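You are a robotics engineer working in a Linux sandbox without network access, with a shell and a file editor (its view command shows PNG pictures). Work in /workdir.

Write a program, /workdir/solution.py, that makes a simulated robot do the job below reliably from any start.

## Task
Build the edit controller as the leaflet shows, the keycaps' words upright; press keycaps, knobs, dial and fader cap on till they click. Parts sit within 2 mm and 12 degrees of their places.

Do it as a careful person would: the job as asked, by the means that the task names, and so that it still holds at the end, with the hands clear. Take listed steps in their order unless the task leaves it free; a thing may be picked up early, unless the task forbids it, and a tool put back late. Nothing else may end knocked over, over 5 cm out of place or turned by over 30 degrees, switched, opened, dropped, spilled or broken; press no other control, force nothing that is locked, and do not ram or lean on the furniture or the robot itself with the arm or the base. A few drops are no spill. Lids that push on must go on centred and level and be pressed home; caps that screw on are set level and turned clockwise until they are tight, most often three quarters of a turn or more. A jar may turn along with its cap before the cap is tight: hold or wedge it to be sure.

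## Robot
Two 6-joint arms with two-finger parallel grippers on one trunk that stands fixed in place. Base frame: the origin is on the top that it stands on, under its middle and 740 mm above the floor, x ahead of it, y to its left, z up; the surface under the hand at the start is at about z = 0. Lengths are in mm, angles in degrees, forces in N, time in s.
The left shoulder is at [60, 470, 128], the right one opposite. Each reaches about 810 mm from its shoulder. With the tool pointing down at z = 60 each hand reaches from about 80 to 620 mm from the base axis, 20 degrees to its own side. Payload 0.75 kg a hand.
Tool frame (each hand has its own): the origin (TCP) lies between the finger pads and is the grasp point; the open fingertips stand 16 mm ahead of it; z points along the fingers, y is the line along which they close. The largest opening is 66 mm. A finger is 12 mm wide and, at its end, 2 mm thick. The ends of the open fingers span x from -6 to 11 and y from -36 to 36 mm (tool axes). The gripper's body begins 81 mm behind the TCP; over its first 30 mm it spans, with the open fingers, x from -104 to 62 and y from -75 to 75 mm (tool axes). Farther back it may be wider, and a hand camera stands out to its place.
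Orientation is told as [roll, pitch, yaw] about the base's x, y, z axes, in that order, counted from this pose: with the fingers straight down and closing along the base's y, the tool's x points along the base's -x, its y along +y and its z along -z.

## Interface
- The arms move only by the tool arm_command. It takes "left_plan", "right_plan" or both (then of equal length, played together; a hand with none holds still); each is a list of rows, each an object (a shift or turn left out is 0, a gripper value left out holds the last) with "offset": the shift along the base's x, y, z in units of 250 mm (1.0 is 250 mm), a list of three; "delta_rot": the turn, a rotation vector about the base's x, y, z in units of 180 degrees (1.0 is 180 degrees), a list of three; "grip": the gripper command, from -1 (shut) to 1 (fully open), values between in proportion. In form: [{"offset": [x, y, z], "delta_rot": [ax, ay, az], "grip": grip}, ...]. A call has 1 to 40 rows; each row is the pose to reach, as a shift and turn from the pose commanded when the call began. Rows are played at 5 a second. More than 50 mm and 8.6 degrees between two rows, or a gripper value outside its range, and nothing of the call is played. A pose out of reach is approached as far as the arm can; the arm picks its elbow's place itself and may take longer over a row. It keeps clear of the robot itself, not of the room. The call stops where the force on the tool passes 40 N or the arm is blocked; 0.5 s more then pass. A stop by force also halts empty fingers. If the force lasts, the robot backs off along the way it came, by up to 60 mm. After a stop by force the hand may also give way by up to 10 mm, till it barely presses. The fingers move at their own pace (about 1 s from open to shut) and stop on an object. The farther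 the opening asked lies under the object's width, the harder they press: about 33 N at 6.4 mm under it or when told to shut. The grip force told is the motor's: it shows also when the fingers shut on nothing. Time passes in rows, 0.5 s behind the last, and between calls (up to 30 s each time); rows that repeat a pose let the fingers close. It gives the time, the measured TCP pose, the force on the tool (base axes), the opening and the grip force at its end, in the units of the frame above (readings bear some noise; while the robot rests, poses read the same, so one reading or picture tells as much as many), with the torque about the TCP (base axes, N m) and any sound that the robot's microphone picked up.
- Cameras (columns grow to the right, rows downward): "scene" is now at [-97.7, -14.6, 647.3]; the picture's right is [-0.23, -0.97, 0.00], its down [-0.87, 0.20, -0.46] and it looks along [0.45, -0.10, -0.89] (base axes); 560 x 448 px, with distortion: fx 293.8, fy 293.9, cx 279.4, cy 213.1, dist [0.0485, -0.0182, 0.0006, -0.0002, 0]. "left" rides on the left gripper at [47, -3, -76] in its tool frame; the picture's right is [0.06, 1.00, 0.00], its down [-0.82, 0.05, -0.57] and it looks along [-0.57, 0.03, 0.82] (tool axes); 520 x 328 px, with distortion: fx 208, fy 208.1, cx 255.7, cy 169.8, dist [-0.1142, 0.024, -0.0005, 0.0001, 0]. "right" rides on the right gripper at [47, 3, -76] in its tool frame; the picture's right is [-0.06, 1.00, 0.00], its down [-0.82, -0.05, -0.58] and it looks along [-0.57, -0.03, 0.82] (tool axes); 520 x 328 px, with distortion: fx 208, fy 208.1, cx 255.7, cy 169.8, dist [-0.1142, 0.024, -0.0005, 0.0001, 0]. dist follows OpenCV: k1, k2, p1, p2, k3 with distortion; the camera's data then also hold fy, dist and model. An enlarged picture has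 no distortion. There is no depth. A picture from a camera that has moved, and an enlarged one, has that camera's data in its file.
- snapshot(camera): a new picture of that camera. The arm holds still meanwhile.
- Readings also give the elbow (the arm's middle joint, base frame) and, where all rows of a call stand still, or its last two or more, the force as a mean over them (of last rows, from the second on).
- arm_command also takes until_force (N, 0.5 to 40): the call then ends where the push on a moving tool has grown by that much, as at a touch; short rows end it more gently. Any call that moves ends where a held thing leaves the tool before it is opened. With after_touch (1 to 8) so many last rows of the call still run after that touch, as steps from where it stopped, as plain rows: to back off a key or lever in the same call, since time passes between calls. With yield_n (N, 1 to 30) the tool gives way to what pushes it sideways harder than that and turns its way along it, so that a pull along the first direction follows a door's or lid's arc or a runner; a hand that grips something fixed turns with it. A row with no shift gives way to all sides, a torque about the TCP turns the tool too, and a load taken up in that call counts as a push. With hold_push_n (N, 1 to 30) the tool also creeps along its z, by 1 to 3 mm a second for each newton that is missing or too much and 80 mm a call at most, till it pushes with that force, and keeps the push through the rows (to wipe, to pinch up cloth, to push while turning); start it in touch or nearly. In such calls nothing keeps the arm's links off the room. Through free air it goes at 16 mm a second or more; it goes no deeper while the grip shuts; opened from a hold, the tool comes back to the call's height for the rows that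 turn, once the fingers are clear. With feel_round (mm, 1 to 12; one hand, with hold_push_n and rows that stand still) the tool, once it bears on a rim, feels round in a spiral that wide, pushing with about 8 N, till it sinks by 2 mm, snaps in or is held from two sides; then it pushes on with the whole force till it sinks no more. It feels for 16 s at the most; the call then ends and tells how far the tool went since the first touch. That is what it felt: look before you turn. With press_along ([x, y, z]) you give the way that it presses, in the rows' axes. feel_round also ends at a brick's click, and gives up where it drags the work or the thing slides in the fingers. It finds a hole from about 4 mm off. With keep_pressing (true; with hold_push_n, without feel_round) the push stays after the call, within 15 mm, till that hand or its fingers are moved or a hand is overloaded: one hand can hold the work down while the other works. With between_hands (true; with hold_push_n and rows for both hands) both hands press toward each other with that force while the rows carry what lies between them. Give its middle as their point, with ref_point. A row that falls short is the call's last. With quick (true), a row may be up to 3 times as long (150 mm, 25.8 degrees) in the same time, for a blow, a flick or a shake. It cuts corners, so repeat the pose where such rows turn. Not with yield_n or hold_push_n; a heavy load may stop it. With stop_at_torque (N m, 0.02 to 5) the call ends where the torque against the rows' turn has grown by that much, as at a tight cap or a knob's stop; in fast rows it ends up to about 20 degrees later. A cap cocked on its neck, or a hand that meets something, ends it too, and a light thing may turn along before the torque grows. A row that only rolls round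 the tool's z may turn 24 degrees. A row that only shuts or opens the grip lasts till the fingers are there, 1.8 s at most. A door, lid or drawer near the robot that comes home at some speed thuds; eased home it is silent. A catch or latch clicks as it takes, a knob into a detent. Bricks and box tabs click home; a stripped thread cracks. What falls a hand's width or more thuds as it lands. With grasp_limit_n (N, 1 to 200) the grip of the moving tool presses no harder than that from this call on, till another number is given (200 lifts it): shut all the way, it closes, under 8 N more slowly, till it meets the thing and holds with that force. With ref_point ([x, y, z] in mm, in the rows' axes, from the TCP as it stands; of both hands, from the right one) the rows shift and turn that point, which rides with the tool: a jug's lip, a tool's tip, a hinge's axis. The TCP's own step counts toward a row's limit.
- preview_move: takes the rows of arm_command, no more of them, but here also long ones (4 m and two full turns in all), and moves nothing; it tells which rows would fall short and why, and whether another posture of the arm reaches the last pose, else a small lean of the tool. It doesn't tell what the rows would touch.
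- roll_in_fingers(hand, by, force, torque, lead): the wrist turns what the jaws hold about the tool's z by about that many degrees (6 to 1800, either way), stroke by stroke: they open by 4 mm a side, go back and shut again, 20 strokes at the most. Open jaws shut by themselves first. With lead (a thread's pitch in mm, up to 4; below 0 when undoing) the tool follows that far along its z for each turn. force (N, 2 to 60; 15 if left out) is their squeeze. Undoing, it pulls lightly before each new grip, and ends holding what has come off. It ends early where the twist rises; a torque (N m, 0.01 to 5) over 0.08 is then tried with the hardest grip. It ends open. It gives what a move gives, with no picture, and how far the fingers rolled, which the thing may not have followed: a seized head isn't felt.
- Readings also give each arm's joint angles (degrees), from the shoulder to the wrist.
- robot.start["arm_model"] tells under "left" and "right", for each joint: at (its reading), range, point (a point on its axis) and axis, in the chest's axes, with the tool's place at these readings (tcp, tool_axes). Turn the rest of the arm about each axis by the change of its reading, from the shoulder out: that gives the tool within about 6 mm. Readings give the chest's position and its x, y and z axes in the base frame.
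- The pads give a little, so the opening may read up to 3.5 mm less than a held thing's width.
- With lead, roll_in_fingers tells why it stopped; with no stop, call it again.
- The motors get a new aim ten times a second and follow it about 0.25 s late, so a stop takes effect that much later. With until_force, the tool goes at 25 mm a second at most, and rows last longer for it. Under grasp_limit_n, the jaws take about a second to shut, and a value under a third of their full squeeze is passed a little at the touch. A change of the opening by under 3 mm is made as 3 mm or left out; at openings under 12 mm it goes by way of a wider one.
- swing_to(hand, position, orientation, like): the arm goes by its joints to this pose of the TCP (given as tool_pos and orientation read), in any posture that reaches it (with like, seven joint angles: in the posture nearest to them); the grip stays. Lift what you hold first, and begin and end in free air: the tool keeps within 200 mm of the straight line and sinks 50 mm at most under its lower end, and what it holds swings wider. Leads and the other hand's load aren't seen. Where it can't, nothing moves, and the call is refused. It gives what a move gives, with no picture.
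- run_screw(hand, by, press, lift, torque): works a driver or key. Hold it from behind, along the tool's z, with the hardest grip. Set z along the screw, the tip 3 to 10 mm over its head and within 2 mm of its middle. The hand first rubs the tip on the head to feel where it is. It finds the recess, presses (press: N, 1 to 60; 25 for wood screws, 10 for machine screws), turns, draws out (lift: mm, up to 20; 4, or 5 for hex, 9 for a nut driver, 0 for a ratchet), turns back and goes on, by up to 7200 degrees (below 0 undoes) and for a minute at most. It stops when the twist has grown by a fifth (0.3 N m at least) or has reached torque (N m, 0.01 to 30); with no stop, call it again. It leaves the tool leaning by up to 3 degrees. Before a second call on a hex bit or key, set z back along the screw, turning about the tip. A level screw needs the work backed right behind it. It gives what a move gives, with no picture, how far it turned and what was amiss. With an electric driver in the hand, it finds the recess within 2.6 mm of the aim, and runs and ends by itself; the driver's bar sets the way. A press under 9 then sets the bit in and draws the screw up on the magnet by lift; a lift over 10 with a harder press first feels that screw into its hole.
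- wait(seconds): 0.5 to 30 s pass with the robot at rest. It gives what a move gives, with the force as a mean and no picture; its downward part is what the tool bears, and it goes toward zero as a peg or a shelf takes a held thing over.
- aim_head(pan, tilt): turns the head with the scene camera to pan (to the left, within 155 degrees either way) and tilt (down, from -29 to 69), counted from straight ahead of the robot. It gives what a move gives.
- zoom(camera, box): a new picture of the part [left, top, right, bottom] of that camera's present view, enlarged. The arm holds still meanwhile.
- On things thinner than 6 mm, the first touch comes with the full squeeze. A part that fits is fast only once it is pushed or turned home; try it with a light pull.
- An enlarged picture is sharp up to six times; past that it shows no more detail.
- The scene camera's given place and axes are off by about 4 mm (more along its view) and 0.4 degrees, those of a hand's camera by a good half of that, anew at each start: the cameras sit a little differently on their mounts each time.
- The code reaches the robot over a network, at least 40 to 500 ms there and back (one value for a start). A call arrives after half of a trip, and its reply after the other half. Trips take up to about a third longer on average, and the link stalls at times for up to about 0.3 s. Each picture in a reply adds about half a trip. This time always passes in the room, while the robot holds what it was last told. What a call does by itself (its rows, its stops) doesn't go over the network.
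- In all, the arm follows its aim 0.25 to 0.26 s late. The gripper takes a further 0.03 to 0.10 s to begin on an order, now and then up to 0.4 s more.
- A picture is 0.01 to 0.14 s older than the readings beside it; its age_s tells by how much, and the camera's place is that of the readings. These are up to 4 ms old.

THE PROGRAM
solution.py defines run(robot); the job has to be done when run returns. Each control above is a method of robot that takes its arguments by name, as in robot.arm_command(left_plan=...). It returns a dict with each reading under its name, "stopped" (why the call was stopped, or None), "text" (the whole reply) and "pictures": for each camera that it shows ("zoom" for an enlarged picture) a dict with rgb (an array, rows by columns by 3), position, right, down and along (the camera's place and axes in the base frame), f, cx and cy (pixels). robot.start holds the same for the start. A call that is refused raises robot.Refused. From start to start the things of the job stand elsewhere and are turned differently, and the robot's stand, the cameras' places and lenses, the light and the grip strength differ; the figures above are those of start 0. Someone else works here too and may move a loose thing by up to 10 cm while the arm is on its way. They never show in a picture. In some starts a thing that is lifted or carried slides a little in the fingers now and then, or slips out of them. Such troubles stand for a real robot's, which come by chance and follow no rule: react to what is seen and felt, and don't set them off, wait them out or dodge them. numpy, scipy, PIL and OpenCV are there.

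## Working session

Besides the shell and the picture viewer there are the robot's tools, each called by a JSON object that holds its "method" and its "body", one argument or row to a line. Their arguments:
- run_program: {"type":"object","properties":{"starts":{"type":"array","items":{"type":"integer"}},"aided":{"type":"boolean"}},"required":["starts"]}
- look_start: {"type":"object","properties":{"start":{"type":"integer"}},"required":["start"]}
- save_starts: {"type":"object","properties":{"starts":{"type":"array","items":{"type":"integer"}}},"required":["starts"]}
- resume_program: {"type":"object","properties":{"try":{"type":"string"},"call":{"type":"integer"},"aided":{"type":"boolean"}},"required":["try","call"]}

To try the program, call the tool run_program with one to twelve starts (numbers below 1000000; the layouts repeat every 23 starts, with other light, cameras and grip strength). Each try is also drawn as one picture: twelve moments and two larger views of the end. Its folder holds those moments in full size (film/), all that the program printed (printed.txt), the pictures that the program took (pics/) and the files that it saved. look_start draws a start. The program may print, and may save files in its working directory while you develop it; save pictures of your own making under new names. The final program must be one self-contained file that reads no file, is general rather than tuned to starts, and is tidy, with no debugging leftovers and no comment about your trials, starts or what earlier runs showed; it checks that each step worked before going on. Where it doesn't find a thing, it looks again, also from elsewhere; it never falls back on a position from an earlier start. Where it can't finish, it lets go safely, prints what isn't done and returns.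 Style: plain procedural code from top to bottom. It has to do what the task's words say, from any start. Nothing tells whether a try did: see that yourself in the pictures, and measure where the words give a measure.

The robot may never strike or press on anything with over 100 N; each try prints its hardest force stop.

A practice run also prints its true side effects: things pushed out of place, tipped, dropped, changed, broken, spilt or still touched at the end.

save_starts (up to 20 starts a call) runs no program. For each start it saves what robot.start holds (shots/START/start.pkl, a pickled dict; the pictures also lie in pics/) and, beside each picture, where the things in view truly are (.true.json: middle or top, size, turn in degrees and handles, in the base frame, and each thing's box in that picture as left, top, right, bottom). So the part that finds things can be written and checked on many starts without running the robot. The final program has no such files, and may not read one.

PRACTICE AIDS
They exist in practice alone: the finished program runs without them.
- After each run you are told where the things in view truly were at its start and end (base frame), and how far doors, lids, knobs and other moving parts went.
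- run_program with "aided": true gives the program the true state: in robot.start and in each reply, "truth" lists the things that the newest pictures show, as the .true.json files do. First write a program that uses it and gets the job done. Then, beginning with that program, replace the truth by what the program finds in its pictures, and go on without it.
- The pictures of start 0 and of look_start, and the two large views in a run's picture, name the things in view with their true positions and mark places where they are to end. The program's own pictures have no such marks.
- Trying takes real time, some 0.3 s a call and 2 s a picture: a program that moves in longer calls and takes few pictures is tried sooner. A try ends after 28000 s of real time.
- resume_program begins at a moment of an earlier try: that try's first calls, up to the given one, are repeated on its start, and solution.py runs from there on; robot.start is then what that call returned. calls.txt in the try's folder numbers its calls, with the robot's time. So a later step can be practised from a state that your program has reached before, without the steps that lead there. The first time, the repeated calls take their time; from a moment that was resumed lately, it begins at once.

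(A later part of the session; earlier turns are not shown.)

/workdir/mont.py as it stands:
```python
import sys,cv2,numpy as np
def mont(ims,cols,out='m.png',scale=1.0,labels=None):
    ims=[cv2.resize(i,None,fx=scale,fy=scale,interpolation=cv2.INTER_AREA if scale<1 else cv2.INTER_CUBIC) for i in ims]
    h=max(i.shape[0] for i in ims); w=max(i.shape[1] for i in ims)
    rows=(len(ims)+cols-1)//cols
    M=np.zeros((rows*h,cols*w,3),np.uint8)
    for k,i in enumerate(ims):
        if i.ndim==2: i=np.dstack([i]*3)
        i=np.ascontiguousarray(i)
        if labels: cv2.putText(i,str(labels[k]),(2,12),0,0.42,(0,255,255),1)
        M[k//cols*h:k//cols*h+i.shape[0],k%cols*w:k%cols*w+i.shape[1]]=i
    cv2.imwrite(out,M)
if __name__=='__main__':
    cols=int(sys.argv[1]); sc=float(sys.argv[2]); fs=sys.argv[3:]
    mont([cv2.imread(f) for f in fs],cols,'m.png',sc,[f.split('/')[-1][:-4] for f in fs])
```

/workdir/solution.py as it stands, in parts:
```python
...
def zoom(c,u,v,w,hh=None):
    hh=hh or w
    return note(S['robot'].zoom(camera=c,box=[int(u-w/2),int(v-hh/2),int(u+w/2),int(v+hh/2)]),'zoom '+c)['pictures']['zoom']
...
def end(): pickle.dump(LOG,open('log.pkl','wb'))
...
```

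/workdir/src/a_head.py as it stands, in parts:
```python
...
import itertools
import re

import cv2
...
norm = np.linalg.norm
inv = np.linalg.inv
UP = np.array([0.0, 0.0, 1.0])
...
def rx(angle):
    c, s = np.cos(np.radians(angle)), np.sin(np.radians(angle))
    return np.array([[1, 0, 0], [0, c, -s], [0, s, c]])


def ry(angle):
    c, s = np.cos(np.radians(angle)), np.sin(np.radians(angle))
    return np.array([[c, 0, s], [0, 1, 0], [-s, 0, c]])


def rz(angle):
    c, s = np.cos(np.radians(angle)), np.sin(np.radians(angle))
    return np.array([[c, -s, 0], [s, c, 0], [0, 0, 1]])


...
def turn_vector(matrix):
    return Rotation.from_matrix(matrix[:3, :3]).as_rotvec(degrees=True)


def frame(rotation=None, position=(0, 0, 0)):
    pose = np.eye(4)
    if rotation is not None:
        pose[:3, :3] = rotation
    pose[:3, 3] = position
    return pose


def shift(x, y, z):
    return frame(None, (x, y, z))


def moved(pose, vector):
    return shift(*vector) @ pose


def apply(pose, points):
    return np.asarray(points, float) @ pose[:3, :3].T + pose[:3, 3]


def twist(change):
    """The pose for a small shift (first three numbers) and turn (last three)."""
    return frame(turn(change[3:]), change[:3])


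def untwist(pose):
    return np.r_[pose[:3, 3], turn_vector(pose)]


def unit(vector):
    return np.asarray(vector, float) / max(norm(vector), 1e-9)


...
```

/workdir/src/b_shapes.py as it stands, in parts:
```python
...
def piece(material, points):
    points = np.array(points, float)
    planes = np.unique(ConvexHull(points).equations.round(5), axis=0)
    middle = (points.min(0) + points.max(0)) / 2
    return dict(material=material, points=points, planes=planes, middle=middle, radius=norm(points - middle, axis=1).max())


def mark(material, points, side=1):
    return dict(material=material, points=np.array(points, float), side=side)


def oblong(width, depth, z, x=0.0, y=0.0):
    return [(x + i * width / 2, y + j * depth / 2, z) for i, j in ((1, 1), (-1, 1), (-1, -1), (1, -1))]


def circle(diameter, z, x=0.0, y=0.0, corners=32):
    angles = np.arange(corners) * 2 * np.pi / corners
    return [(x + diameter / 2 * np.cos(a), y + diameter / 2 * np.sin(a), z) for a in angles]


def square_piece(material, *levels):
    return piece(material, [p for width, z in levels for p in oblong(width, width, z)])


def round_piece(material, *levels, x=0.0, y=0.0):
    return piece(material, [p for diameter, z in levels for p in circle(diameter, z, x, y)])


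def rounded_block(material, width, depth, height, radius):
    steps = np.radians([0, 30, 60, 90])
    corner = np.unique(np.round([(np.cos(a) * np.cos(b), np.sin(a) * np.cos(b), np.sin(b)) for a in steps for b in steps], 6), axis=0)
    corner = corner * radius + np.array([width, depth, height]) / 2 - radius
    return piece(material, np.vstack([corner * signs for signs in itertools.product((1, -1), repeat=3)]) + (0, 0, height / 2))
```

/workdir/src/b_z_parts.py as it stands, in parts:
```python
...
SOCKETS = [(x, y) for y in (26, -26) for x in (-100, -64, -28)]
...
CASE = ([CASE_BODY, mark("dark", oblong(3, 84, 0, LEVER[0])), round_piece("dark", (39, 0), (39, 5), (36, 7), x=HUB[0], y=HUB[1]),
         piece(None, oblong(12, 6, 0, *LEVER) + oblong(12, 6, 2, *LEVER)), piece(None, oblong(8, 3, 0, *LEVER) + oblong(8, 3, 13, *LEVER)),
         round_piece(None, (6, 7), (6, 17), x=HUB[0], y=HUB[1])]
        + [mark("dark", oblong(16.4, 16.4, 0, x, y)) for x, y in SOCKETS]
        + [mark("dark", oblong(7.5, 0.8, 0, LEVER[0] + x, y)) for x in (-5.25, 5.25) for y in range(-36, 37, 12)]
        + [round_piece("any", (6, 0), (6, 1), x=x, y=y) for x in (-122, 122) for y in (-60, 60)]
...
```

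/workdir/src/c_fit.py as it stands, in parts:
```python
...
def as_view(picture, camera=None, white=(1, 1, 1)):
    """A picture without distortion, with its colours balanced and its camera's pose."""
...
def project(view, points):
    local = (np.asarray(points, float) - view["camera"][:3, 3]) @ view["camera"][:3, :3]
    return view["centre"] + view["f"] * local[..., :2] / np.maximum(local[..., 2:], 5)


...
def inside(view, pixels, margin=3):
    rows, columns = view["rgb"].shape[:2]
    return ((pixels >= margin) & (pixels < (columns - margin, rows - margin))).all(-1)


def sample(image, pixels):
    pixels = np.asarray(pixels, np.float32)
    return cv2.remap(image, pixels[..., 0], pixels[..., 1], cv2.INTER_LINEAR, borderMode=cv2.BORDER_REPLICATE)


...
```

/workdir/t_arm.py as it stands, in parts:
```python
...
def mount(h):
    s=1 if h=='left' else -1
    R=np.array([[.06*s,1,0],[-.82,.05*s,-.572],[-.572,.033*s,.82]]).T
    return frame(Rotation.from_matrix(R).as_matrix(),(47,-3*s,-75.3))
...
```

View /workdir/m.png

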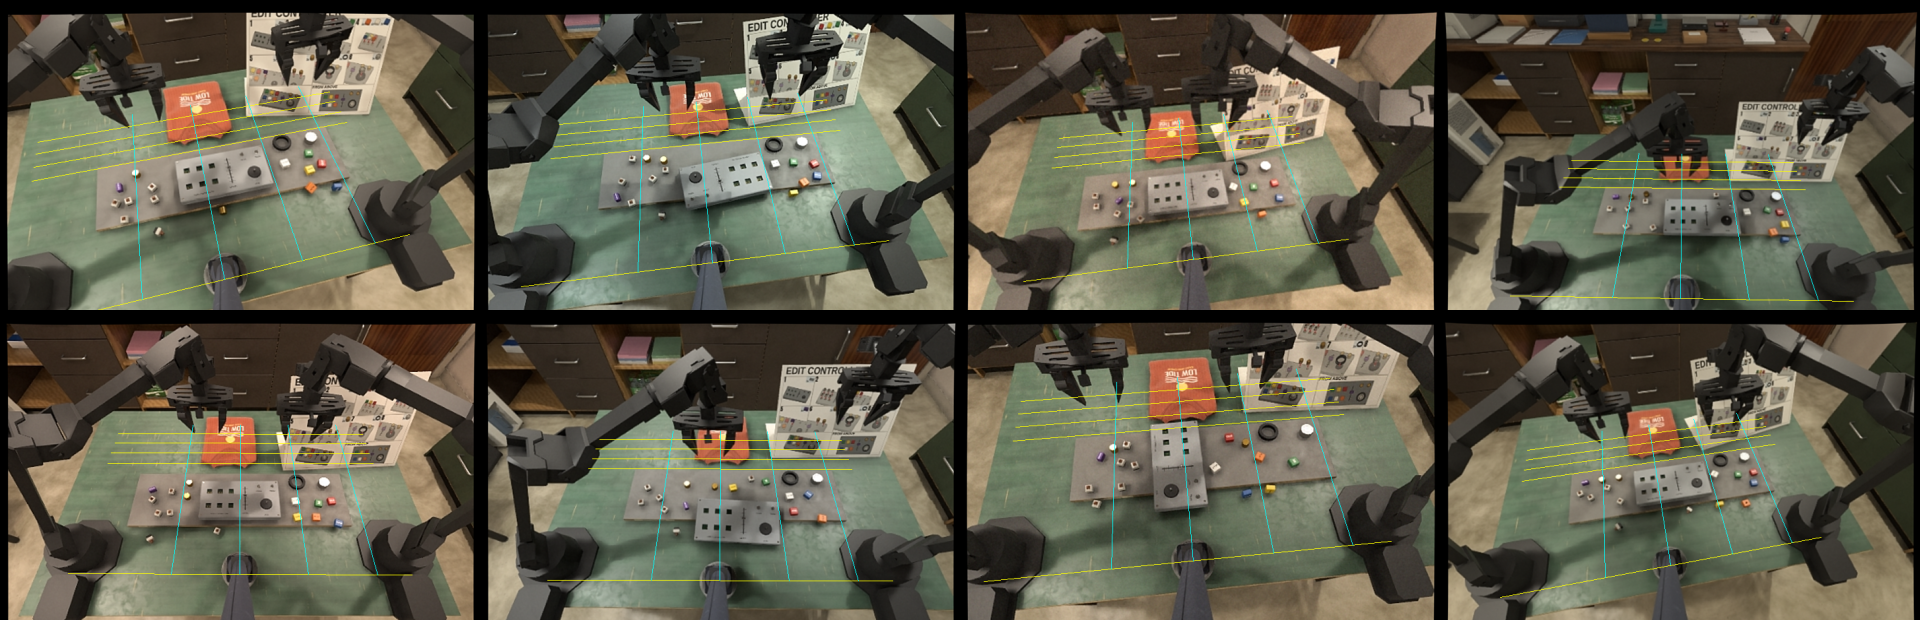

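```bash
cd /workdir
cat > build.py <<'E'
import glob,sys
s=''.join(open(f).read() for f in sorted(glob.glob('/workdir/src/*.py')))
for f in sys.argv[1:]: s+='\n\n'+open(f).read()
s=s.rstrip()+'\n'
compile(s,'solution.py','exec'); open('/workdir/solution.py','w').write(s); print(s.count('\n'),'lines')
E
python3 - <<'E'
s=open('src/a_head.py').read()
s=s.replace("import re\n","from types import SimpleNamespace\n")
open('src/a_head.py','w').write(s)
s=open('src/b_z_parts.py').read().rstrip()+'''

SWITCH = [square_piece("dark", (13, 0), (16.2, 1.6), (16.2, 8)), square_piece("light", (18, 8), (18, 15.8), (15.6, 17)),
          square_piece("brown", (8.6, 17), (8.6, 19.7)), square_piece("brown", (6, 19.7), (6, 23.8), (3.8, 25.7))]
FADER = [rounded_block("purple", 24, 14, 16, 2.3), mark("light", oblong(20.5, 1.5, 16))]
KNOB = [round_piece("gold", (20.5, 0), (20.5, 16.2), (18.9, 17))]
RING = [round_piece("dark", (57, 0), (57, 11), (55, 12)), mark("any", circle(40, 12))]
DIAL = [round_piece("any", (36, 0), (36, 18.6), (33.2, 20)), mark("dark", circle(23.8, 20))]


def keycap(colour):
    return [rounded_block(colour, 24, 24, 14, 2.6)]


'''
open('src/b_z_parts.py','w').write(s)
E
cat > src/d_arm.py <<'E'
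# ---------------------------------------------------------------- the arms
# Joints: waist, shoulder, elbow, forearm roll, wrist pitch, tool roll.

SHOULDERS = dict(left=np.array([60.0, 470.0, 128.1]), right=np.array([60.0, -470.0, 128.1]))
LOWEST, HIGHEST = np.array([-120, -95, 25, -150, 18, -168]), np.array([120, 66, 165, 150, 122, 168])
PARKED = np.array([0.0, -25, 110, 0, 95, 0])
DOWN = np.diag([-1.0, 1, -1])
SAG = np.array([0, 1.0, 0.5, 0, 0, 0])
PLAY = np.array([0.22, 0.6, 0.3, 0.2, 0.2, 0.35])
STIFFNESS = np.array([3, 4, 3, 1, 1.5, 1])
# What is unknown about an arm: its joints' zeros, its camera's mount, and its base in the scene camera's frame.
ARM_DOUBT = np.array([0.8, 0.8, 0.8, 2.5, 2, 2.5, 1.4, 1.4, 1.4, 0.3, 0.3, 0.3, 6, 6, 4, 0.25, 0.25, 0.4])


def chain(hand, joints):
    """The tool's pose, and a point on each joint's axis with that axis."""
    waist = rz(joints[0])
    upper = waist @ ry(joints[1])
    elbow = SHOULDERS[hand] + upper @ (59.55, 0, 300)
    lower = upper @ ry(joints[2] - 90)
    wrist = elbow + 300 * lower[:, 0]
    bent = lower @ rx(joints[3]) @ ry(joints[4])
    axes = bent @ rx(joints[5]) @ ry(90)
    return (frame(axes, wrist + 199.7 * axes[:, 2]), np.array([SHOULDERS[hand]] * 2 + [elbow] + [wrist] * 3),
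            np.array([UP, waist[:, 1], waist[:, 1], lower[:, 0], bent[:, 1], bent[:, 0]]))


def solve(hand, pose):
    """The joint angles for a tool pose; beyond the arm's reach they are those of the stretched arm."""
    wrist = pose[:3, 3] - 199.7 * pose[:3, 2] - SHOULDERS[hand]
    span, upper, kink = norm(wrist), np.hypot(59.55, 300), np.arctan2(59.55, 300)
    waist = np.arctan2(wrist[1], wrist[0])
    shoulder = np.arctan2(norm(wrist[:2]), wrist[2]) - kink - np.arccos(np.clip((upper ** 2 + span ** 2 - 9e4) / (2 * upper * span), -1, 1))
    elbow = np.pi + kink - np.arccos(np.clip((upper ** 2 + 9e4 - span ** 2) / (600 * upper), -1, 1))
    rest = (rz(np.degrees(waist)) @ ry(np.degrees(shoulder + elbow) - 90)).T @ pose[:3, :3] @ ry(-90)
    return np.degrees([waist, shoulder, elbow, np.arctan2(rest[1, 0], -rest[2, 0]), np.arccos(np.clip(rest[0, 0], -1, 1)),
                       np.arctan2(rest[0, 1], rest[0, 2])])


def new_arm(robot, hand):
    side = 1 if hand == "left" else -1
    axes = Rotation.from_matrix(np.array([[0.06 * side, 1, 0], [-0.82, 0.05 * side, -0.572], [-0.572, 0.033 * side, 0.82]]).T).as_matrix()
    arm = SimpleNamespace(robot=robot, hand=hand, mount=frame(axes @ rx(-0.27), (47.2, -3 * side, -76.3)), errors=np.zeros(18),
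                          white=np.ones(3), held=None, hold=None)
    take_readings(arm, robot.start)
    arm.aim = arm.joints - SAG
    return arm


def take_readings(arm, reply):
    roll, pitch, yaw = reply[arm.hand + "_orientation"]
    arm.joints = solve(arm.hand, frame(rz(yaw) @ ry(pitch) @ rx(roll) @ DOWN, reply[arm.hand + "_tool_pos"]))
    arm.gap = reply[arm.hand + "_finger_gap"]
    arm.force = np.array(reply[arm.hand + "_contact_force"])
    arm.reply = reply


def tool_pose(arm, joints=None, errors=None):
    errors = arm.errors if errors is None else errors
    return twist(errors[12:]) @ chain(arm.hand, (arm.joints if joints is None else joints) + errors[:6])[0]


def camera_pose(arm, joints=None, errors=None):
    errors = arm.errors if errors is None else errors
    return tool_pose(arm, joints, errors) @ arm.mount @ twist(errors[6:12])


def joints_for(arm, pose):
    return solve(arm.hand, inv(twist(arm.errors[12:])) @ pose) - arm.errors[:6]


def in_reach(joints):
    return bool(((joints > LOWEST) & (joints < HIGHEST)).all())


def swing(arm, joints):
    """Goes by the joints, through free air."""
    pose = chain(arm.hand, joints)[0]
    orientation = Rotation.from_matrix(pose[:3, :3] @ DOWN).as_euler("xyz", degrees=True)
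    take_readings(arm, arm.robot.swing_to(hand=arm.hand, position=pose[:3, 3].tolist(), orientation=orientation.tolist()))
    arm.aim = np.array(joints, float)


def command(arm, aims, gap=None, **options):
    """Plays joint aims as rows. Tells whether they ran to their end."""
    for first in range(0, len(aims), 16):
        start, rows = chain(arm.hand, arm.aim)[0], []
        for aim in aims[first:first + 16]:
            pose = chain(arm.hand, aim)[0]
            rows.append(dict(offset=((pose[:3, 3] - start[:3, 3]) / 250).tolist(), delta_rot=(turn_vector(pose @ inv(start)) / 180).tolist()))
            if gap is not None:
                rows[-1]["grip"] = float(np.clip(gap / 33 - 1, -1, 1))
        take_readings(arm, arm.robot.arm_command(**{arm.hand + "_plan": rows}, **options))
        if arm.reply["stopped"] or "hold_push_n" in options:
            arm.aim = arm.joints - SAG
            return not arm.reply["stopped"]
        arm.aim = np.array(aim)
    return True


def leg(arm, start, end, stride):
    """Joint aims from start to end that take the tool along a straight line."""
    ends = [chain(arm.hand, joints)[0][:3, 3] for joints in (start, end)]
    count = int(norm(ends[1] - ends[0]) / stride) + 1
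    while True:
        shares = np.arange(count + 1) / count
        poses = [frame(chain(arm.hand, start + (end - start) * share)[0][:3, :3], ends[0] + (ends[1] - ends[0]) * share) for share in shares]
        largest = max(norm(turn_vector(inv(a) @ b)) for a, b in zip(poses, poses[1:]))
        if largest < 8.3:
            return [solve(arm.hand, pose) for pose in poses[1:]]
        count = max(count + 1, int(count * largest / 8.3))


def go(arm, poses, stride=40.0, gap=None, **options):
    """Moves the tool through these poses."""
    aims, before = [arm.aim], arm.joints
    for pose in poses:
        joints = joints_for(arm, pose)
        aims += leg(arm, aims[-1], joints - SAG + PLAY * np.clip((joints - before) / 0.4, -1, 1), stride)
        before = joints
    return command(arm, aims[1:], gap, **options)


def settle(arm, pose, point=(0, 0, 13), within=(0.7, 0.7, 2), tries=5):
    """Corrects the joints one by one until a point of the tool is where it belongs; within is in the room's axes."""
    for _ in range(tries):
        miss = apply(pose, point) - apply(tool_pose(arm), point)
        if norm(miss / within) < 1:
            return True
        tool, places, axes = chain(arm.hand, arm.joints + arm.errors[:6])
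        rates = np.vstack([np.radians(np.cross(axes, apply(tool, point) - places)).T / np.array(within)[:, None], axes.T / 2, np.diag([1, 3, 1, 1, 1, 0.5])])
        wanted = np.r_[miss / within, turn_vector(pose @ inv(tool_pose(arm))) / 2, np.zeros(6)]
        step = np.linalg.lstsq(rates, wanted, rcond=None)[0]
        pull = np.sign(step) * (arm.aim + SAG - arm.joints)
        lead = np.where(np.abs(step) > 0.08, np.maximum(pull, 0.7 * PLAY) * np.sign(step), 0)
        lead[1] = lead[1] if abs(step[1]) > 0.2 else 0
        command(arm, leg(arm, arm.aim, arm.joints + step - SAG + lead, 40))
    return norm((apply(pose, point) - apply(tool_pose(arm), point)) / within) < 1


def push(arm, forces):
    """Joint aims that press with these forces at the fingertips, from where the arm stands."""
    tool, places, axes = chain(arm.hand, arm.joints + arm.errors[:6])
    levers = np.cross(axes, apply(tool, (4, 0, 16)) - places) / 1000
    return [arm.joints - SAG + levers @ force / STIFFNESS for force in forces]


def fingers(gap):
    """The fingers as a shape that hides things, in the tool's frame."""
    wedge = [(-1, 0, 16), (9.2, 0, 16), (-1, 1.5, 16), (9.2, 1.5, 16), (-22, 4, -42), (22, 4, -42), (-22, 24, -42), (22, 24, -42)]
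    root = [(x, y, z) for x, z in ((-22, -42), (22, -41), (28, -46), (32, -70), (-32, -70)) for y in (4, 45)]
    return [piece(None, (np.array(points) + (0, gap / 2, 0)) * (1, side, 1)) for points in (wedge, root) for side in (1, -1)]


def look(arm, point=None, times=1.5):
    """An enlarged view from the hand's camera, around a point in the room or else of the middle."""
    given = arm.robot.start["pictures"][arm.hand]
    size = np.array(given["rgb"].shape[1::-1])
    camera = camera_pose(arm)
    middle = size / 2
    if point is not None:
        middle = project(dict(camera=camera, f=given["f"], centre=np.array([given["cx"], given["cy"]])), point)
    half = size / times / 2
    middle = np.clip(middle, half, size - half)
    picture = arm.robot.zoom(camera=arm.hand, box=np.r_[middle - half, middle + half].round().astype(int).tolist())["pictures"]["zoom"]
    view = as_view(picture, camera, arm.white)
    view["blockers"] = [(fingers(arm.gap), tool_pose(arm))]
    return view


E
cat > src/e_calibrate.py <<'E'
# ---------------------------------------------------------------- calibrating an arm on the case

def fit_errors(arm, sightings, case):
    """The arm's errors that explain best where its camera saw the case."""
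    def misses(scaled):
        errors = scaled[:18] * ARM_DOUBT
        back = inv(case @ twist(scaled[18:] * (0.3, 0.3, 0.7, 0.3, 0.2, 0.1)))
        parts = [weights @ untwist(back @ camera_pose(arm, joints, errors) @ seen) for joints, seen, weights in sightings]
        return np.concatenate(parts + [scaled])

    result = least_squares(misses, np.r_[arm.errors / ARM_DOUBT, np.zeros(6)], max_nfev=6)
    return result.x[:18] * ARM_DOUBT, np.abs(result.fun[:-24]).reshape(-1, 6).max(1)


def viewpoint(arm, target, yaw, lean, distance):
    """A tool pose from which the hand's camera sees the target just above the fingers, or None."""
    outward = unit((target - SHOULDERS[arm.hand]) * (1, 1, 0))
    axes = rz(np.degrees(np.arctan2(outward[1], outward[0]))) @ ry(lean[0]) @ rx(lean[1]) @ rz(yaw) @ DOWN
    for nearer in range(0, 90, 15):
        pose = frame(axes, target - outward * nearer - axes @ (arm.mount[:3, 3] + distance * unit((-0.2, 0, 1))))
        joints = joints_for(arm, pose)
        if in_reach(joints) and joints[2] > 40:
            return pose
    return None


def calibrate(arm, case):
    """Looks at the case from several sides. Tells whether all the views agree on the arm's errors."""
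    sightings = []
    for yaw, lean, distance in ((0, (-10, 0), 250), (-50, (-25, 15), 220), (-110, (-5, 0), 210), (-60, (8, -18), 230), (10, (-25, -20), 200),
                                (60, (5, 15), 220), (115, (-15, 0), 230), (50, (0, 0), 200)):
        pose = viewpoint(arm, case[:3, 3], yaw, lean, distance)
        if pose is None:
            continue
        go(arm, [pose], gap=66)
        view = look(arm, case[:3, 3], 1.2)
        rough = len(sightings) < 2
        found, score, spread = max((fit(view, CASE, case @ frame(rz(angle)), [10, 10, 10, 3, 3, 3], view["blockers"], 30 if rough else 14,
                                        (8, 5, 3, 2, 1.5, 1, 0.7, 0.7), 3) for angle in ((-4, 0, 4) if rough else (0,))), key=lambda r: r[1])
        print(arm.hand, round(score, 2), untwist(inv(case) @ found).round(1), end=" ")
        if score > 0.65:
            weights = inv(np.linalg.cholesky(9 * spread + np.diag([0.4, 0.4, 0.4, 0.15, 0.15, 0.15]) ** 2))
            sightings.append((arm.joints, inv(view["camera"]) @ found, weights))
            arm.errors, misses = fit_errors(arm, sightings, case)
            print(misses.round(1), end="")
            spots = project(view, apply(found, [(x, y, 0) for x in range(-110, 111, 20) for y in (-55, 0, 50)]))
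            colour = np.median(sample(view["rgb"], spots[None, inside(view, spots)])[0], axis=0) * arm.white
            arm.white = 0.5 * arm.white + 0.5 * colour / colour.mean()
        print()
    print(arm.errors.round(1), arm.white.round(2))
    return len(sightings) >= 5 and misses.max() < 5


E
cat > exp1.py <<'E'
import pickle,time
np.set_printoptions(precision=2,suppress=True,linewidth=170)
def say(arm,tag,ref=None):
    r=arm.reply; extra=[l for l in r['text'].split('\n') if not l.startswith(('left','right','chest','head','time'))]
    rel=untwist(inv(ref)@tool_pose(arm)@arm.hold) if ref is not None else ''
    print(tag,r['time'],rel,'F',arm.force,'gap',arm.gap,r[arm.hand+'_grip_force'],extra or '')
def grasp_pose(arm,P,tips,sides,want):
    best=None
    for k in range(sides):
        T=P@frame(rz(360/sides*k))@frame(DOWN,(4,0,tips+16))
        q=joints_for(arm,T)
        c=abs(q[5]-want)
        if in_reach(q) and(best is None or c<best[0]): best=(c,T)
    return best[1]
def pick(arm,shape,P,width,tips,sides,want):
    T=grasp_pose(arm,P,tips,sides,want)
    go(arm,[moved(tool_pose(arm),(0,0,max(0,125-tool_pose(arm)[2,3]))),moved(T,(0,0,85)),moved(T,(0,0,35))],gap=width+16)
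    v=look(arm,apply(P,(0,0,10)),2.5)
    Q,sc,_=fit(v,shape,P,[5,5,1.5,.5,.5,5],v['blockers'],8,(6,4,2.5,1.5,1,.7))
    print('seen',round(sc,2),untwist(inv(P)@Q))
    T=Q@inv(P)@T
    go(arm,[moved(T,(0,0,12)),T],12); settle(arm,T,within=(1.2,1.2,2.5),tries=3)
    arm.hold=inv(tool_pose(arm))@Q
    print('grasp err',untwist(inv(T)@tool_pose(arm)))
    command(arm,[arm.aim]*2,gap=0); say(arm,'shut')
    go(arm,[moved(T,(0,0,20)),moved(T,(0,0,75))],25)
    return Q
def measure(arm,shape,case,target):
    v=look(arm,apply(tool_pose(arm)@arm.hold,(0,0,10)),3.5)
    G=tool_pose(arm)@arm.hold
    H,sc,cov=fit(v,shape,G,[2,2,2,3,3,3],v['blockers'],3,(8,5,3,2,1.5,1,1))
    hold=inv(tool_pose(arm))@H; print('in hand',round(sc,2),untwist(inv(arm.hold)@hold),'centre in tool',apply(hold,(0,0,10)),'sd',np.sqrt(np.diag(cov))); arm.hold=hold
    v=look(arm,None,1.3)
    C,sc,cov=fit(v,CASE,case,[1.5,1.5,1,.4,.4,.5],v['blockers']+[(shape,H)]+DONE,3,(4,2.5,1.5,1,.7,.7),3)
    print('case',round(sc,2),untwist(inv(case@target)@C@target),'sd',np.sqrt(np.diag(cov)))
    return C
DONE=[]
def insert(arm,shape,case,target,entry,mode,sides):
    opts=[target@frame(rz(360/sides*k)) for k in range(sides)]
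    target=min(opts,key=lambda t:abs(joints_for(arm,case@t@inv(arm.hold))[5]-arm.joints[5]))
    T=case@target@inv(arm.hold)
    go(arm,[moved(T,(0,0,entry+40)),moved(T,(0,0,entry+12))])
    C=measure(arm,shape,case,target); goal=C@target; T=goal@inv(arm.hold); pt=arm.hold[:3,3]
    go(arm,[moved(T,(0,0,entry+3))],4); say(arm,'above',goal)
    ok=settle(arm,moved(T,(0,0,entry+3)),pt,(.6,.6,2.2),6); say(arm,f'settled {ok}',goal)
    if mode==0:
        for f in (4,4,4,8,12,16,20,25,30):
            command(arm,push(arm,[UP*-f/2,UP*-f])); say(arm,f'push {f}',goal)
    elif mode==1:
        command(arm,[arm.aim]*2,hold_push_n=20,feel_round=3); say(arm,'feel',goal)
    else:
        command(arm,[arm.aim]*10,hold_push_n=6); say(arm,'hold6',goal)
        command(arm,[arm.aim]*10,hold_push_n=25); say(arm,'hold25',goal)
    command(arm,push(arm,[UP*0])); say(arm,'relax',goal)
    measure(arm,shape,case,target); say(arm,'after',goal)
    command(arm,[arm.aim]*3,gap=arm.gap+9)
    go(arm,[moved(tool_pose(arm),(0,0,15)),moved(tool_pose(arm),(0,0,45))],12)
    v=look(arm,goal[:3,3],2)
    DONE.append((shape,goal))
    go(arm,[moved(tool_pose(arm),(0,0,40))])
def run(robot):
    t0=time.time()
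    tr=robot.start['truth']
    c=[t for t in tr if t['name']=='controller case'][0]
    case=frame(rz(c['yaw']),np.array(c['centre'])+[0,0,4.2])
    L,R=new_arm(robot,'left'),new_arm(robot,'right')
    for a in(L,R): swing(a,PARKED)
    calibrate(L,case)
    sw=[t for t in tr if t['name']=='key switch' and t['tilt']<3 and t['centre'][1]>0]
    for k,t in enumerate(sw[:4]):
        print('--- switch',k)
        pick(L,SWITCH,frame(rz(t['yaw']),np.array(t['centre'])-[0,0,13]),18,11,4,0)
        insert(L,SWITCH,case,shift(*SOCKETS[k],-8),8,k%3,4)
    swing(L,PARKED)
    print(time.time()-t0)
E
python3 build.py exp1.py
```

```text
661 lines
```

{"method": "run_program", "body": {
  "starts": [1],
  "aided": true
}}

```text
start 1: the program ran to its end; ended at 185 s after 129 calls; force stops 1, the hardest at 40 N; side effects: none; picture: runs/011_start1/film.png
truly, at the start (base frame, mm): controller case middle [275.0, -50.0, 37.0], turned -90.0 degrees; key switch middle [219.0, 115.0, 28.0], turned 30.0 degrees; key switch middle [216.0, 168.0, 28.0], turned 133.0 degrees; key switch middle [236.0, 251.0, 28.0], turned -57.0 degrees; key switch middle [264.0, 116.0, 28.0], turned -30.0 degrees; key switch middle [295.0, 185.0, 28.0], turned 9.0 degrees; key switch middle [302.0, 261.0, 28.0], turned -3.0 degrees; shuttle ring middle [350.0, -250.0, 21.0], turned -90.0 degrees; keycap middle [273.0, -295.0, 22.0], turned -99.0 degrees; keycap middle [171.0, -210.0, 12.0], turned -5.0 degrees; keycap middle [273.0, -355.0, 22.0], turned -85.0 degrees; keycap middle [215.0, -355.0, 22.0], turned -104.0 degrees; keycap middle [273.0, -251.0, 22.0], turned -176.0 degrees; keycap middle [194.0, -294.0, 22.0], turned -9.0 degrees; jog dial middle [342.0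, -340.0, 25.0], turned -90.0 degrees; encoder knob middle [313.0, 126.0, 24.0], turned 133.0 degrees
truly, at the end (base frame, mm): controller case middle [275.0, -50.0, 37.0], turned -90.0 degrees; key switch middle [301.0, 50.0, 47.0], turned 0.0 degrees; key switch middle [301.0, 14.0, 47.0], turned 90.0 degrees; key switch middle [299.0, -22.0, 51.0], turned -90.0 degrees; key switch middle [249.0, 47.0, 51.0], turned -1.0 degrees; key switch middle [295.0, 185.0, 28.0], turned 9.0 degrees; key switch middle [302.0, 261.0, 28.0], turned -3.0 degrees; shuttle ring middle [350.0, -250.0, 21.0], turned -90.0 degrees; keycap middle [273.0, -295.0, 22.0], turned -99.0 degrees; keycap middle [171.0, -210.0, 12.0], turned -5.0 degrees; keycap middle [273.0, -355.0, 22.0], turned -85.0 degrees; keycap middle [215.0, -355.0, 22.0], turned -104.0 degrees; keycap middle [273.0, -251.0, 22.0], turned -176.0 degrees; keycap middle [194.0, -294.0, 22.0], turned -9.0 degrees; jog dial middle [342.0, -340.0, 25.0], turned -90.0 degrees; encoder knob middle [313.0, 126.0, 24.0], turned 133.0 degrees
-1.6 ] centre in tool [ 4.69 -6.26  9.56] sd [0.06 0.09 0.14 0.29 0.21 0.25]
case 0.95 [-0.2   0.5   0.96  0.56  0.03  0.12] sd [0.05 0.05 0.06 0.09 0.05 0.04]
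after 139.3 [-2.12  1.13 10.95 -2.66  4.94 -1.34] F [-3.4  4.9 24.7] gap 16.8 33.1 
--- switch 3
seen 0.78 [ 0.33  1.01  1.09  0.06 -0.14 -0.45]
grasp err [-0.06  0.94 -0.69 -0.14  0.02  0.04]
shut 152.6  F [ 0.9 -2.4  0.1] gap 16.8 32.5 ['stops so far: 1, the hardest at 40 N']
in hand 0.63 [ 0.46  1.21 -0.74  0.53 -0.86  0.48] centre in tool [ 3.74  0.13 18.44] sd [0.05 0.08 0.14 0.23 0.16 0.21]
case 0.91 [ 0.61  0.39  0.89 -0.25 -0.4   0.14] sd [0.05 0.05 0.09 0.11 0.08 0.05]
above 158.3 [-0.52 -2.68 12.21 -0.41 -0.32  0.16] F [ 1.4 -3.1  0.7] gap 16.8 32.9 ['stops so far: 1, the hardest at 40 N']
settled False 164.4 [-0.01  1.05 10.71  0.21 -0.14  0.14] F [ 0.3 -0.3 -0.3] gap 16.8 33.6 ['stops so far: 1, the hardest at 40 N']
push 4 165.7 [ 0.43  1.33 10.22  0.21 -0.24  0.13] F [-0.1  0.  -0.1] gap 16.8 32.8 ['stops so far: 1, the hardest at 40 N']
push 4 166.9 [ 0.14  2.02  8.73  0.4  -0.24  0.11] F [ 2.5 -2.5  0.7] gap 16.8 33.2 ['stops so far: 1, the hardest at 40 N']
push 4 168.2 [-0.25  3.6   8.33  0.71 -0.15  0.01] F [-1.2  3.   0. ] gap 16.8 32.1 ['stops so far: 1, the hardest at 40 N']
push 8 169.4 [ 0.04  4.58  8.16  0.91 -0.25 -0.  ] F [-0.4 -0.7  6. ] gap 16.8 33.3 ['stops so far: 1, the hardest at 40 N']
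push 12 170.6 [ 0.06  4.63  8.09  0.69 -0.54 -0.11] F [ 2.9 -4.3 11.8] gap 16.8 33.4 ['stops so far: 1, the hardest at 40 N']
push 16 171.8 [ 0.12  4.72  8.1   0.69 -0.64 -0.22] F [ 1.8 -3.6 16. ] gap 16.8 32.7 ['stops so far: 1, the hardest at 40 N']
push 20 173.0 [ 0.21  4.78  7.93  0.68 -0.84 -0.22] F [ 2.2 -3.  20.9] gap 16.8 33.3 ['stops so far: 1, the hardest at 40 N']
push 25 174.4 [ 0.47  4.61  7.84  0.37 -1.02 -0.33] F [ 3.  -6.3 23.3] gap 16.8 32.9 ['stops so far: 1, the hardest at 40 N']
push 30 175.6 [ 0.34  4.51  7.16  0.26 -1.21 -0.35] F [ 3.9 -7.7 28.9] gap 17.1 33.0 ['stops so far: 1, the hardest at 40 N']
relax 176.7 [ 0.17  4.15  7.17  0.15 -1.31 -0.45] F [ 1.5 -4.7  2.5] gap 16.9 33.8 ['stops so far: 1, the hardest at 40 N']
in hand 0.64 [-0.24  0.46  1.11  2.35  0.83 -0.53] centre in tool [ 3.85  0.17 17.35] sd [0.05 0.08 0.12 0.23 0.16 0.21]
case 0.87 [ 0.04  0.46  0.49 -0.15 -0.31  0.24] sd [0.06 0.1  0.2  0.11 0.15 0.07]
after 176.7 [-0.08  4.61  8.28  2.51 -0.49 -0.96] F [ 1.5 -4.7  2.5] gap 16.9 33.8 ['stops so far: 1, the hardest at 40 N']
263.40610337257385
```

```bash
cd /workdir; cut -c1-230 runs/011_start1/printed.txt | head -90; ls runs/011_start1/pics | wc -l; python3 mont.py 4 0.9 $(ls runs/011_start1/pics/*zoom.png | tail -n +9 | head -18)
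```

```text
left 0.94 [ -7.6 -11.   -2.8  -4.1   0.1  -0.6] [0.8]
left 0.92 [-1.3  0.3  0.1 -0.5 -0.1 -0.1] [0.7 0.4]
left 0.92 [ 2.6  3.9  1.4  0.5 -0.4 -0.2] [0.7 0.8 1.2]
left 0.88 [ 0.8  1.1  1.3  0.5 -0.6 -0.1] [1.1 1.1 1.1 0.9]
left 0.9 [-0.3 -0.8 -0.   0.1  0.6 -0.4] [1.3 1.3 1.2 1.1 1.8]
left 0.91 [-1.1 -0.3 -0.1 -0.3  0.4 -0.2] [1.4 1.2 1.7 1.  1.7 1. ]
left 0.92 [ 0.1 -0.4  0.4 -0.   0.3  0.1] [1.4 1.3 1.7 1.2 1.7 1.1 0.8]
[-1.2 -0.1 -0.3  3.7 -0.5 -1.8  0.4  1.   2.9 -0.2 -0.  -0.1 -2.8 -3.1 -0.8 -0.1 -0.  -0.2] [1.05 1.01 0.94]
--- switch 0
seen 0.86 [ 1.62 -0.02  0.79 -0.01 -0.13  0.25]
grasp err [-0.77  0.47 -1.44 -0.06 -0.21  0.15]
shut 37.1  F [ 1.2 -2.9  1. ] gap 16.8 32.9 
in hand 0.6 [ 1.03  1.23  3.43 -2.91 -1.61  0.46] centre in tool [ 6.56  0.24 15.01] sd [0.11 0.04 0.14 0.15 0.3  0.21]
case 0.92 [ 0.35  0.65  1.67  0.07 -0.51  0.11] sd [0.03 0.06 0.07 0.11 0.04 0.03]
above 43.4 [ 0.77  1.42 10.51  0.26 -0.24 -0.04] F [-2.3  5.  -0.6] gap 16.8 33.0 
settled True 46.6 [ 0.08  0.55 11.58  0.26 -0.04 -0.02] F [-0.3  0.4 -0.2] gap 16.8 32.8 
push 4 47.9 [ 0.29  0.9  11.49  0.36 -0.05 -0.01] F [-0.7  0.6  1.3] gap 16.8 32.7 
push 4 49.1 [ 0.42  0.96 10.01  0.36 -0.15 -0.03] F [ 0.9 -1.5  1.7] gap 16.8 32.7 
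push 4 50.3 [ 0.74  0.4   9.71  0.25 -0.24 -0.04] F [ 0.4 -0.8  2.1] gap 16.8 33.0 
push 8 51.6 [ 0.62  0.53  5.89  0.36 -0.04 -0.06] F [ 0.2 -1.7  1.5] gap 16.8 32.4 
push 12 52.8 [ 0.55  0.8   4.4   0.35 -0.13 -0.08] F [ 2.1 -4.1 14.2] gap 16.8 33.4 
push 16 54.0 [ 0.55  0.9   4.4   0.35 -0.13 -0.09] F [ 0.1 -2.2 16.6] gap 16.8 32.9 
push 20 55.4 [ 0.37  1.49  3.58  0.14 -0.22 -0.02] F [ 2.8 -3.8 19. ] gap 16.8 32.6 
push 25 56.7 [ 0.55  1.78  3.27 -0.07 -0.4  -0.05] F [ 1.4 -3.6 27.4] gap 16.8 32.8 
push 30 57.9 [ 0.65  1.87  2.15 -0.28 -0.49  0.01] F [ 3.  -5.2 28.8] gap 17.1 32.5 
relax 58.9 [ 0.25  1.63  2.13 -0.37 -0.48 -0.09] F [ 0.1  0.7 -2.3] gap 16.8 32.8 
in hand 0.58 [-0.29 -1.97 -1.83 -3.62  0.53 -0.11] centre in tool [ 5.13  0.11 16.8 ] sd [0.12 0.04 0.14 0.19 0.34 0.21]
case 0.91 [ 0.49  0.63  1.18 -0.21 -0.46  0.08] sd [0.03 0.06 0.09 0.1  0.06 0.03]
after 58.9 [-0.03 -0.35  0.31 -3.99  0.05 -0.22] F [ 0.1  0.7 -2.3] gap 16.8 32.8 
--- switch 1
seen 0.85 [ 0.29 -1.93  1.09  0.25  0.09 -0.42]
grasp err [-0.39  0.03 -0.74  0.12 -0.23 -0.02]
shut 72.5  F [ 1.5 -2.5  1. ] gap 16.8 32.7 
in hand 0.44 [ 1.16 -0.51  6.25 -1.71  3.78  0.48] centre in tool [ 6.25  0.21 11.5 ] sd [0.05 0.11 0.14 0.32 0.17 0.22]
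case 0.95 [ 0.37 -0.36  1.86 -0.68 -0.03  0.23] sd [0.05 0.07 0.07 0.1  0.05 0.05]
above 79.0 [ 1.69 -0.33  9.87 -0.08 -0.48 -0.21] F [-4.2  7.2 -0.5] gap 16.8 33.0 
settled False 85.2 [ 1.29 -0.98 11.05 -0.09 -0.46  0.21] F [-1.8  7.9  1.9] gap 16.8 32.5 
feel 102.8 [ 1.59 -0.94  6.61 -0.26  2.25  0.52] F [-5.1  4.  12.2] gap 16.8 32.6 ['the left tool went since the first touch: [-0.1, 1.2, -2.0]']
relax 103.9 [ 1.59 -0.94  6.61 -0.26  2.25  0.52] F [-4.6  4.2 11.6] gap 16.8 32.9 
in hand 0.52 [-2.29  0.51 -6.78  0.9   2.03 -0.24] centre in tool [ 3.9   0.09 18.16] sd [0.05 0.11 0.14 0.32 0.23 0.22]
case 0.96 [ 0.48 -0.45  1.33 -0.69  0.17  0.3 ] sd [0.05 0.07 0.09 0.08 0.07 0.05]
after 103.9 [-0.96 -0.49 -0.08  0.62  4.29  0.25] F [-4.6  4.2 11.6] gap 16.8 32.9 
--- switch 2
seen 0.82 [ 0.34  1.4   1.17  0.44 -0.3  -0.11]
grasp err [ 1.08  9.13  4.84  1.1   2.35 -1.34]
shut 119.6  F [ 0.  -0.6 -0.7] gap 16.8 32.7 
in hand 0.42 [ 0.79  2.59 -1.7  -3.8  -1.01  0.37] centre in tool [ 1.87 -5.56 14.08] sd [0.06 0.1  0.17 0.32 0.24 0.25]
case 0.96 [-0.31  0.19  1.94  0.73  0.18  0.09] sd [0.05 0.05 0.06 0.09 0.05 0.03]
above 126.0 [-2.95  9.79  7.11  0.31  0.    1.27] F [ 3.5 -5.9  8.7] gap 16.8 33.0 
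settled False 132.4 [-0.7   1.3   7.17  0.02  0.8   0.25] F [-5.2  7.   2.9] gap 16.8 32.6 
hold6 135.3 [-0.47  1.62  7.07  0.12  0.79  0.45] F [-1.9  0.7  9.4] gap 16.8 32.5 
hold25 138.2 [ 0.88  2.44  6.32  0.7  -0.62  0.27] F [-3.8  4.7 25.6] gap 16.8 33.0 
relax 139.3 [ 1.48  2.76  6.31  0.8  -0.82  0.25] F [-3.4  4.9 24.7] gap 16.8 33.1 
in hand 0.37 [-3.54 -1.55  4.71 -3.45  5.75 -1.6 ] centre in tool [ 4.69 -6.26  9.56] sd [0.06 0.09 0.14 0.29 0.21 0.25]
case 0.95 [-0.2   0.5   0.96  0.56  0.03  0.12] sd [0.05 0.05 0.06 0.09 0.05 0.04]
after 139.3 [-2.12  1.13 10.95 -2.66  4.94 -1.34] F [-3.4  4.9 24.7] gap 16.8 33.1 
--- switch 3
seen 0.78 [ 0.33  1.01  1.09  0.06 -0.14 -0.45]
grasp err [-0.06  0.94 -0.69 -0.14  0.02  0.04]
shut 152.6  F [ 0.9 -2.4  0.1] gap 16.8 32.5 ['stops so far: 1, the hardest at 40 N']
in hand 0.63 [ 0.46  1.21 -0.74  0.53 -0.86  0.48] centre in tool [ 3.74  0.13 18.44] sd [0.05 0.08 0.14 0.23 0.16 0.21]
case 0.91 [ 0.61  0.39  0.89 -0.25 -0.4   0.14] sd [0.05 0.05 0.09 0.11 0.08 0.05]
above 158.3 [-0.52 -2.68 12.21 -0.41 -0.32  0.16] F [ 1.4 -3.1  0.7] gap 16.8 32.9 ['stops so far: 1, the hardest at 40 N']
settled False 164.4 [-0.01  1.05 10.71  0.21 -0.14  0.14] F [ 0.3 -0.3 -0.3] gap 16.8 33.6 ['stops so far: 1, the hardest at 40 N']
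push 4 165.7 [ 0.43  1.33 10.22  0.21 -0.24  0.13] F [-0.1  0.  -0.1] gap 16.8 32.8 ['stops so far: 1, the hardest at 40 N']
push 4 166.9 [ 0.14  2.02  8.73  0.4  -0.24  0.11] F [ 2.5 -2.5  0.7] gap 16.8 33.2 ['stops so far: 1, the hardest at 40 N']
push 4 168.2 [-0.25  3.6   8.33  0.71 -0.15  0.01] F [-1.2  3.   0. ] gap 16.8 32.1 ['stops so far: 1, the hardest at 40 N']
push 8 169.4 [ 0.04  4.58  8.16  0.91 -0.25 -0.  ] F [-0.4 -0.7  6. ] gap 16.8 33.3 ['stops so far: 1, the hardest at 40 N']
push 12 170.6 [ 0.06  4.63  8.09  0.69 -0.54 -0.11] F [ 2.9 -4.3 11.8] gap 16.8 33.4 ['stops so far: 1, the hardest at 40 N']
push 16 171.8 [ 0.12  4.72  8.1   0.69 -0.64 -0.22] F [ 1.8 -3.6 16. ] gap 16.8 32.7 ['stops so far: 1, the hardest at 40 N']
push 20 173.0 [ 0.21  4.78  7.93  0.68 -0.84 -0.22] F [ 2.2 -3.  20.9] gap 16.8 33.3 ['stops so far: 1, the hardest at 40 N']
push 25 174.4 [ 0.47  4.61  7.84  0.37 -1.02 -0.33] F [ 3.  -6.3 23.3] gap 16.8 32.9 ['stops so far: 1, the hardest at 40 N']
push 30 175.6 [ 0.34  4.51  7.16  0.26 -1.21 -0.35] F [ 3.9 -7.7 28.9] gap 17.1 33.0 ['stops so far: 1, the hardest at 40 N']
relax 176.7 [ 0.17  4.15  7.17  0.15 -1.31 -0.45] F [ 1.5 -4.7  2.5] gap 16.9 33.8 ['stops so far: 1, the hardest at 40 N']
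in hand 0.64 [-0.24  0.46  1.11  2.35  0.83 -0.53] centre in tool [ 3.85  0.17 17.35] sd [0.05 0.08 0.12 0.23 0.16 0.21]
case 0.87 [ 0.04  0.46  0.49 -0.15 -0.31  0.24] sd [0.06 0.1  0.2  0.11 0.15 0.07]
after 176.7 [-0.08  4.61  8.28  2.51 -0.49 -0.96] F [ 1.5 -4.7  2.5] gap 16.9 33.8 ['stops so far: 1, the hardest at 40 N']
263.40610337257385
68
```

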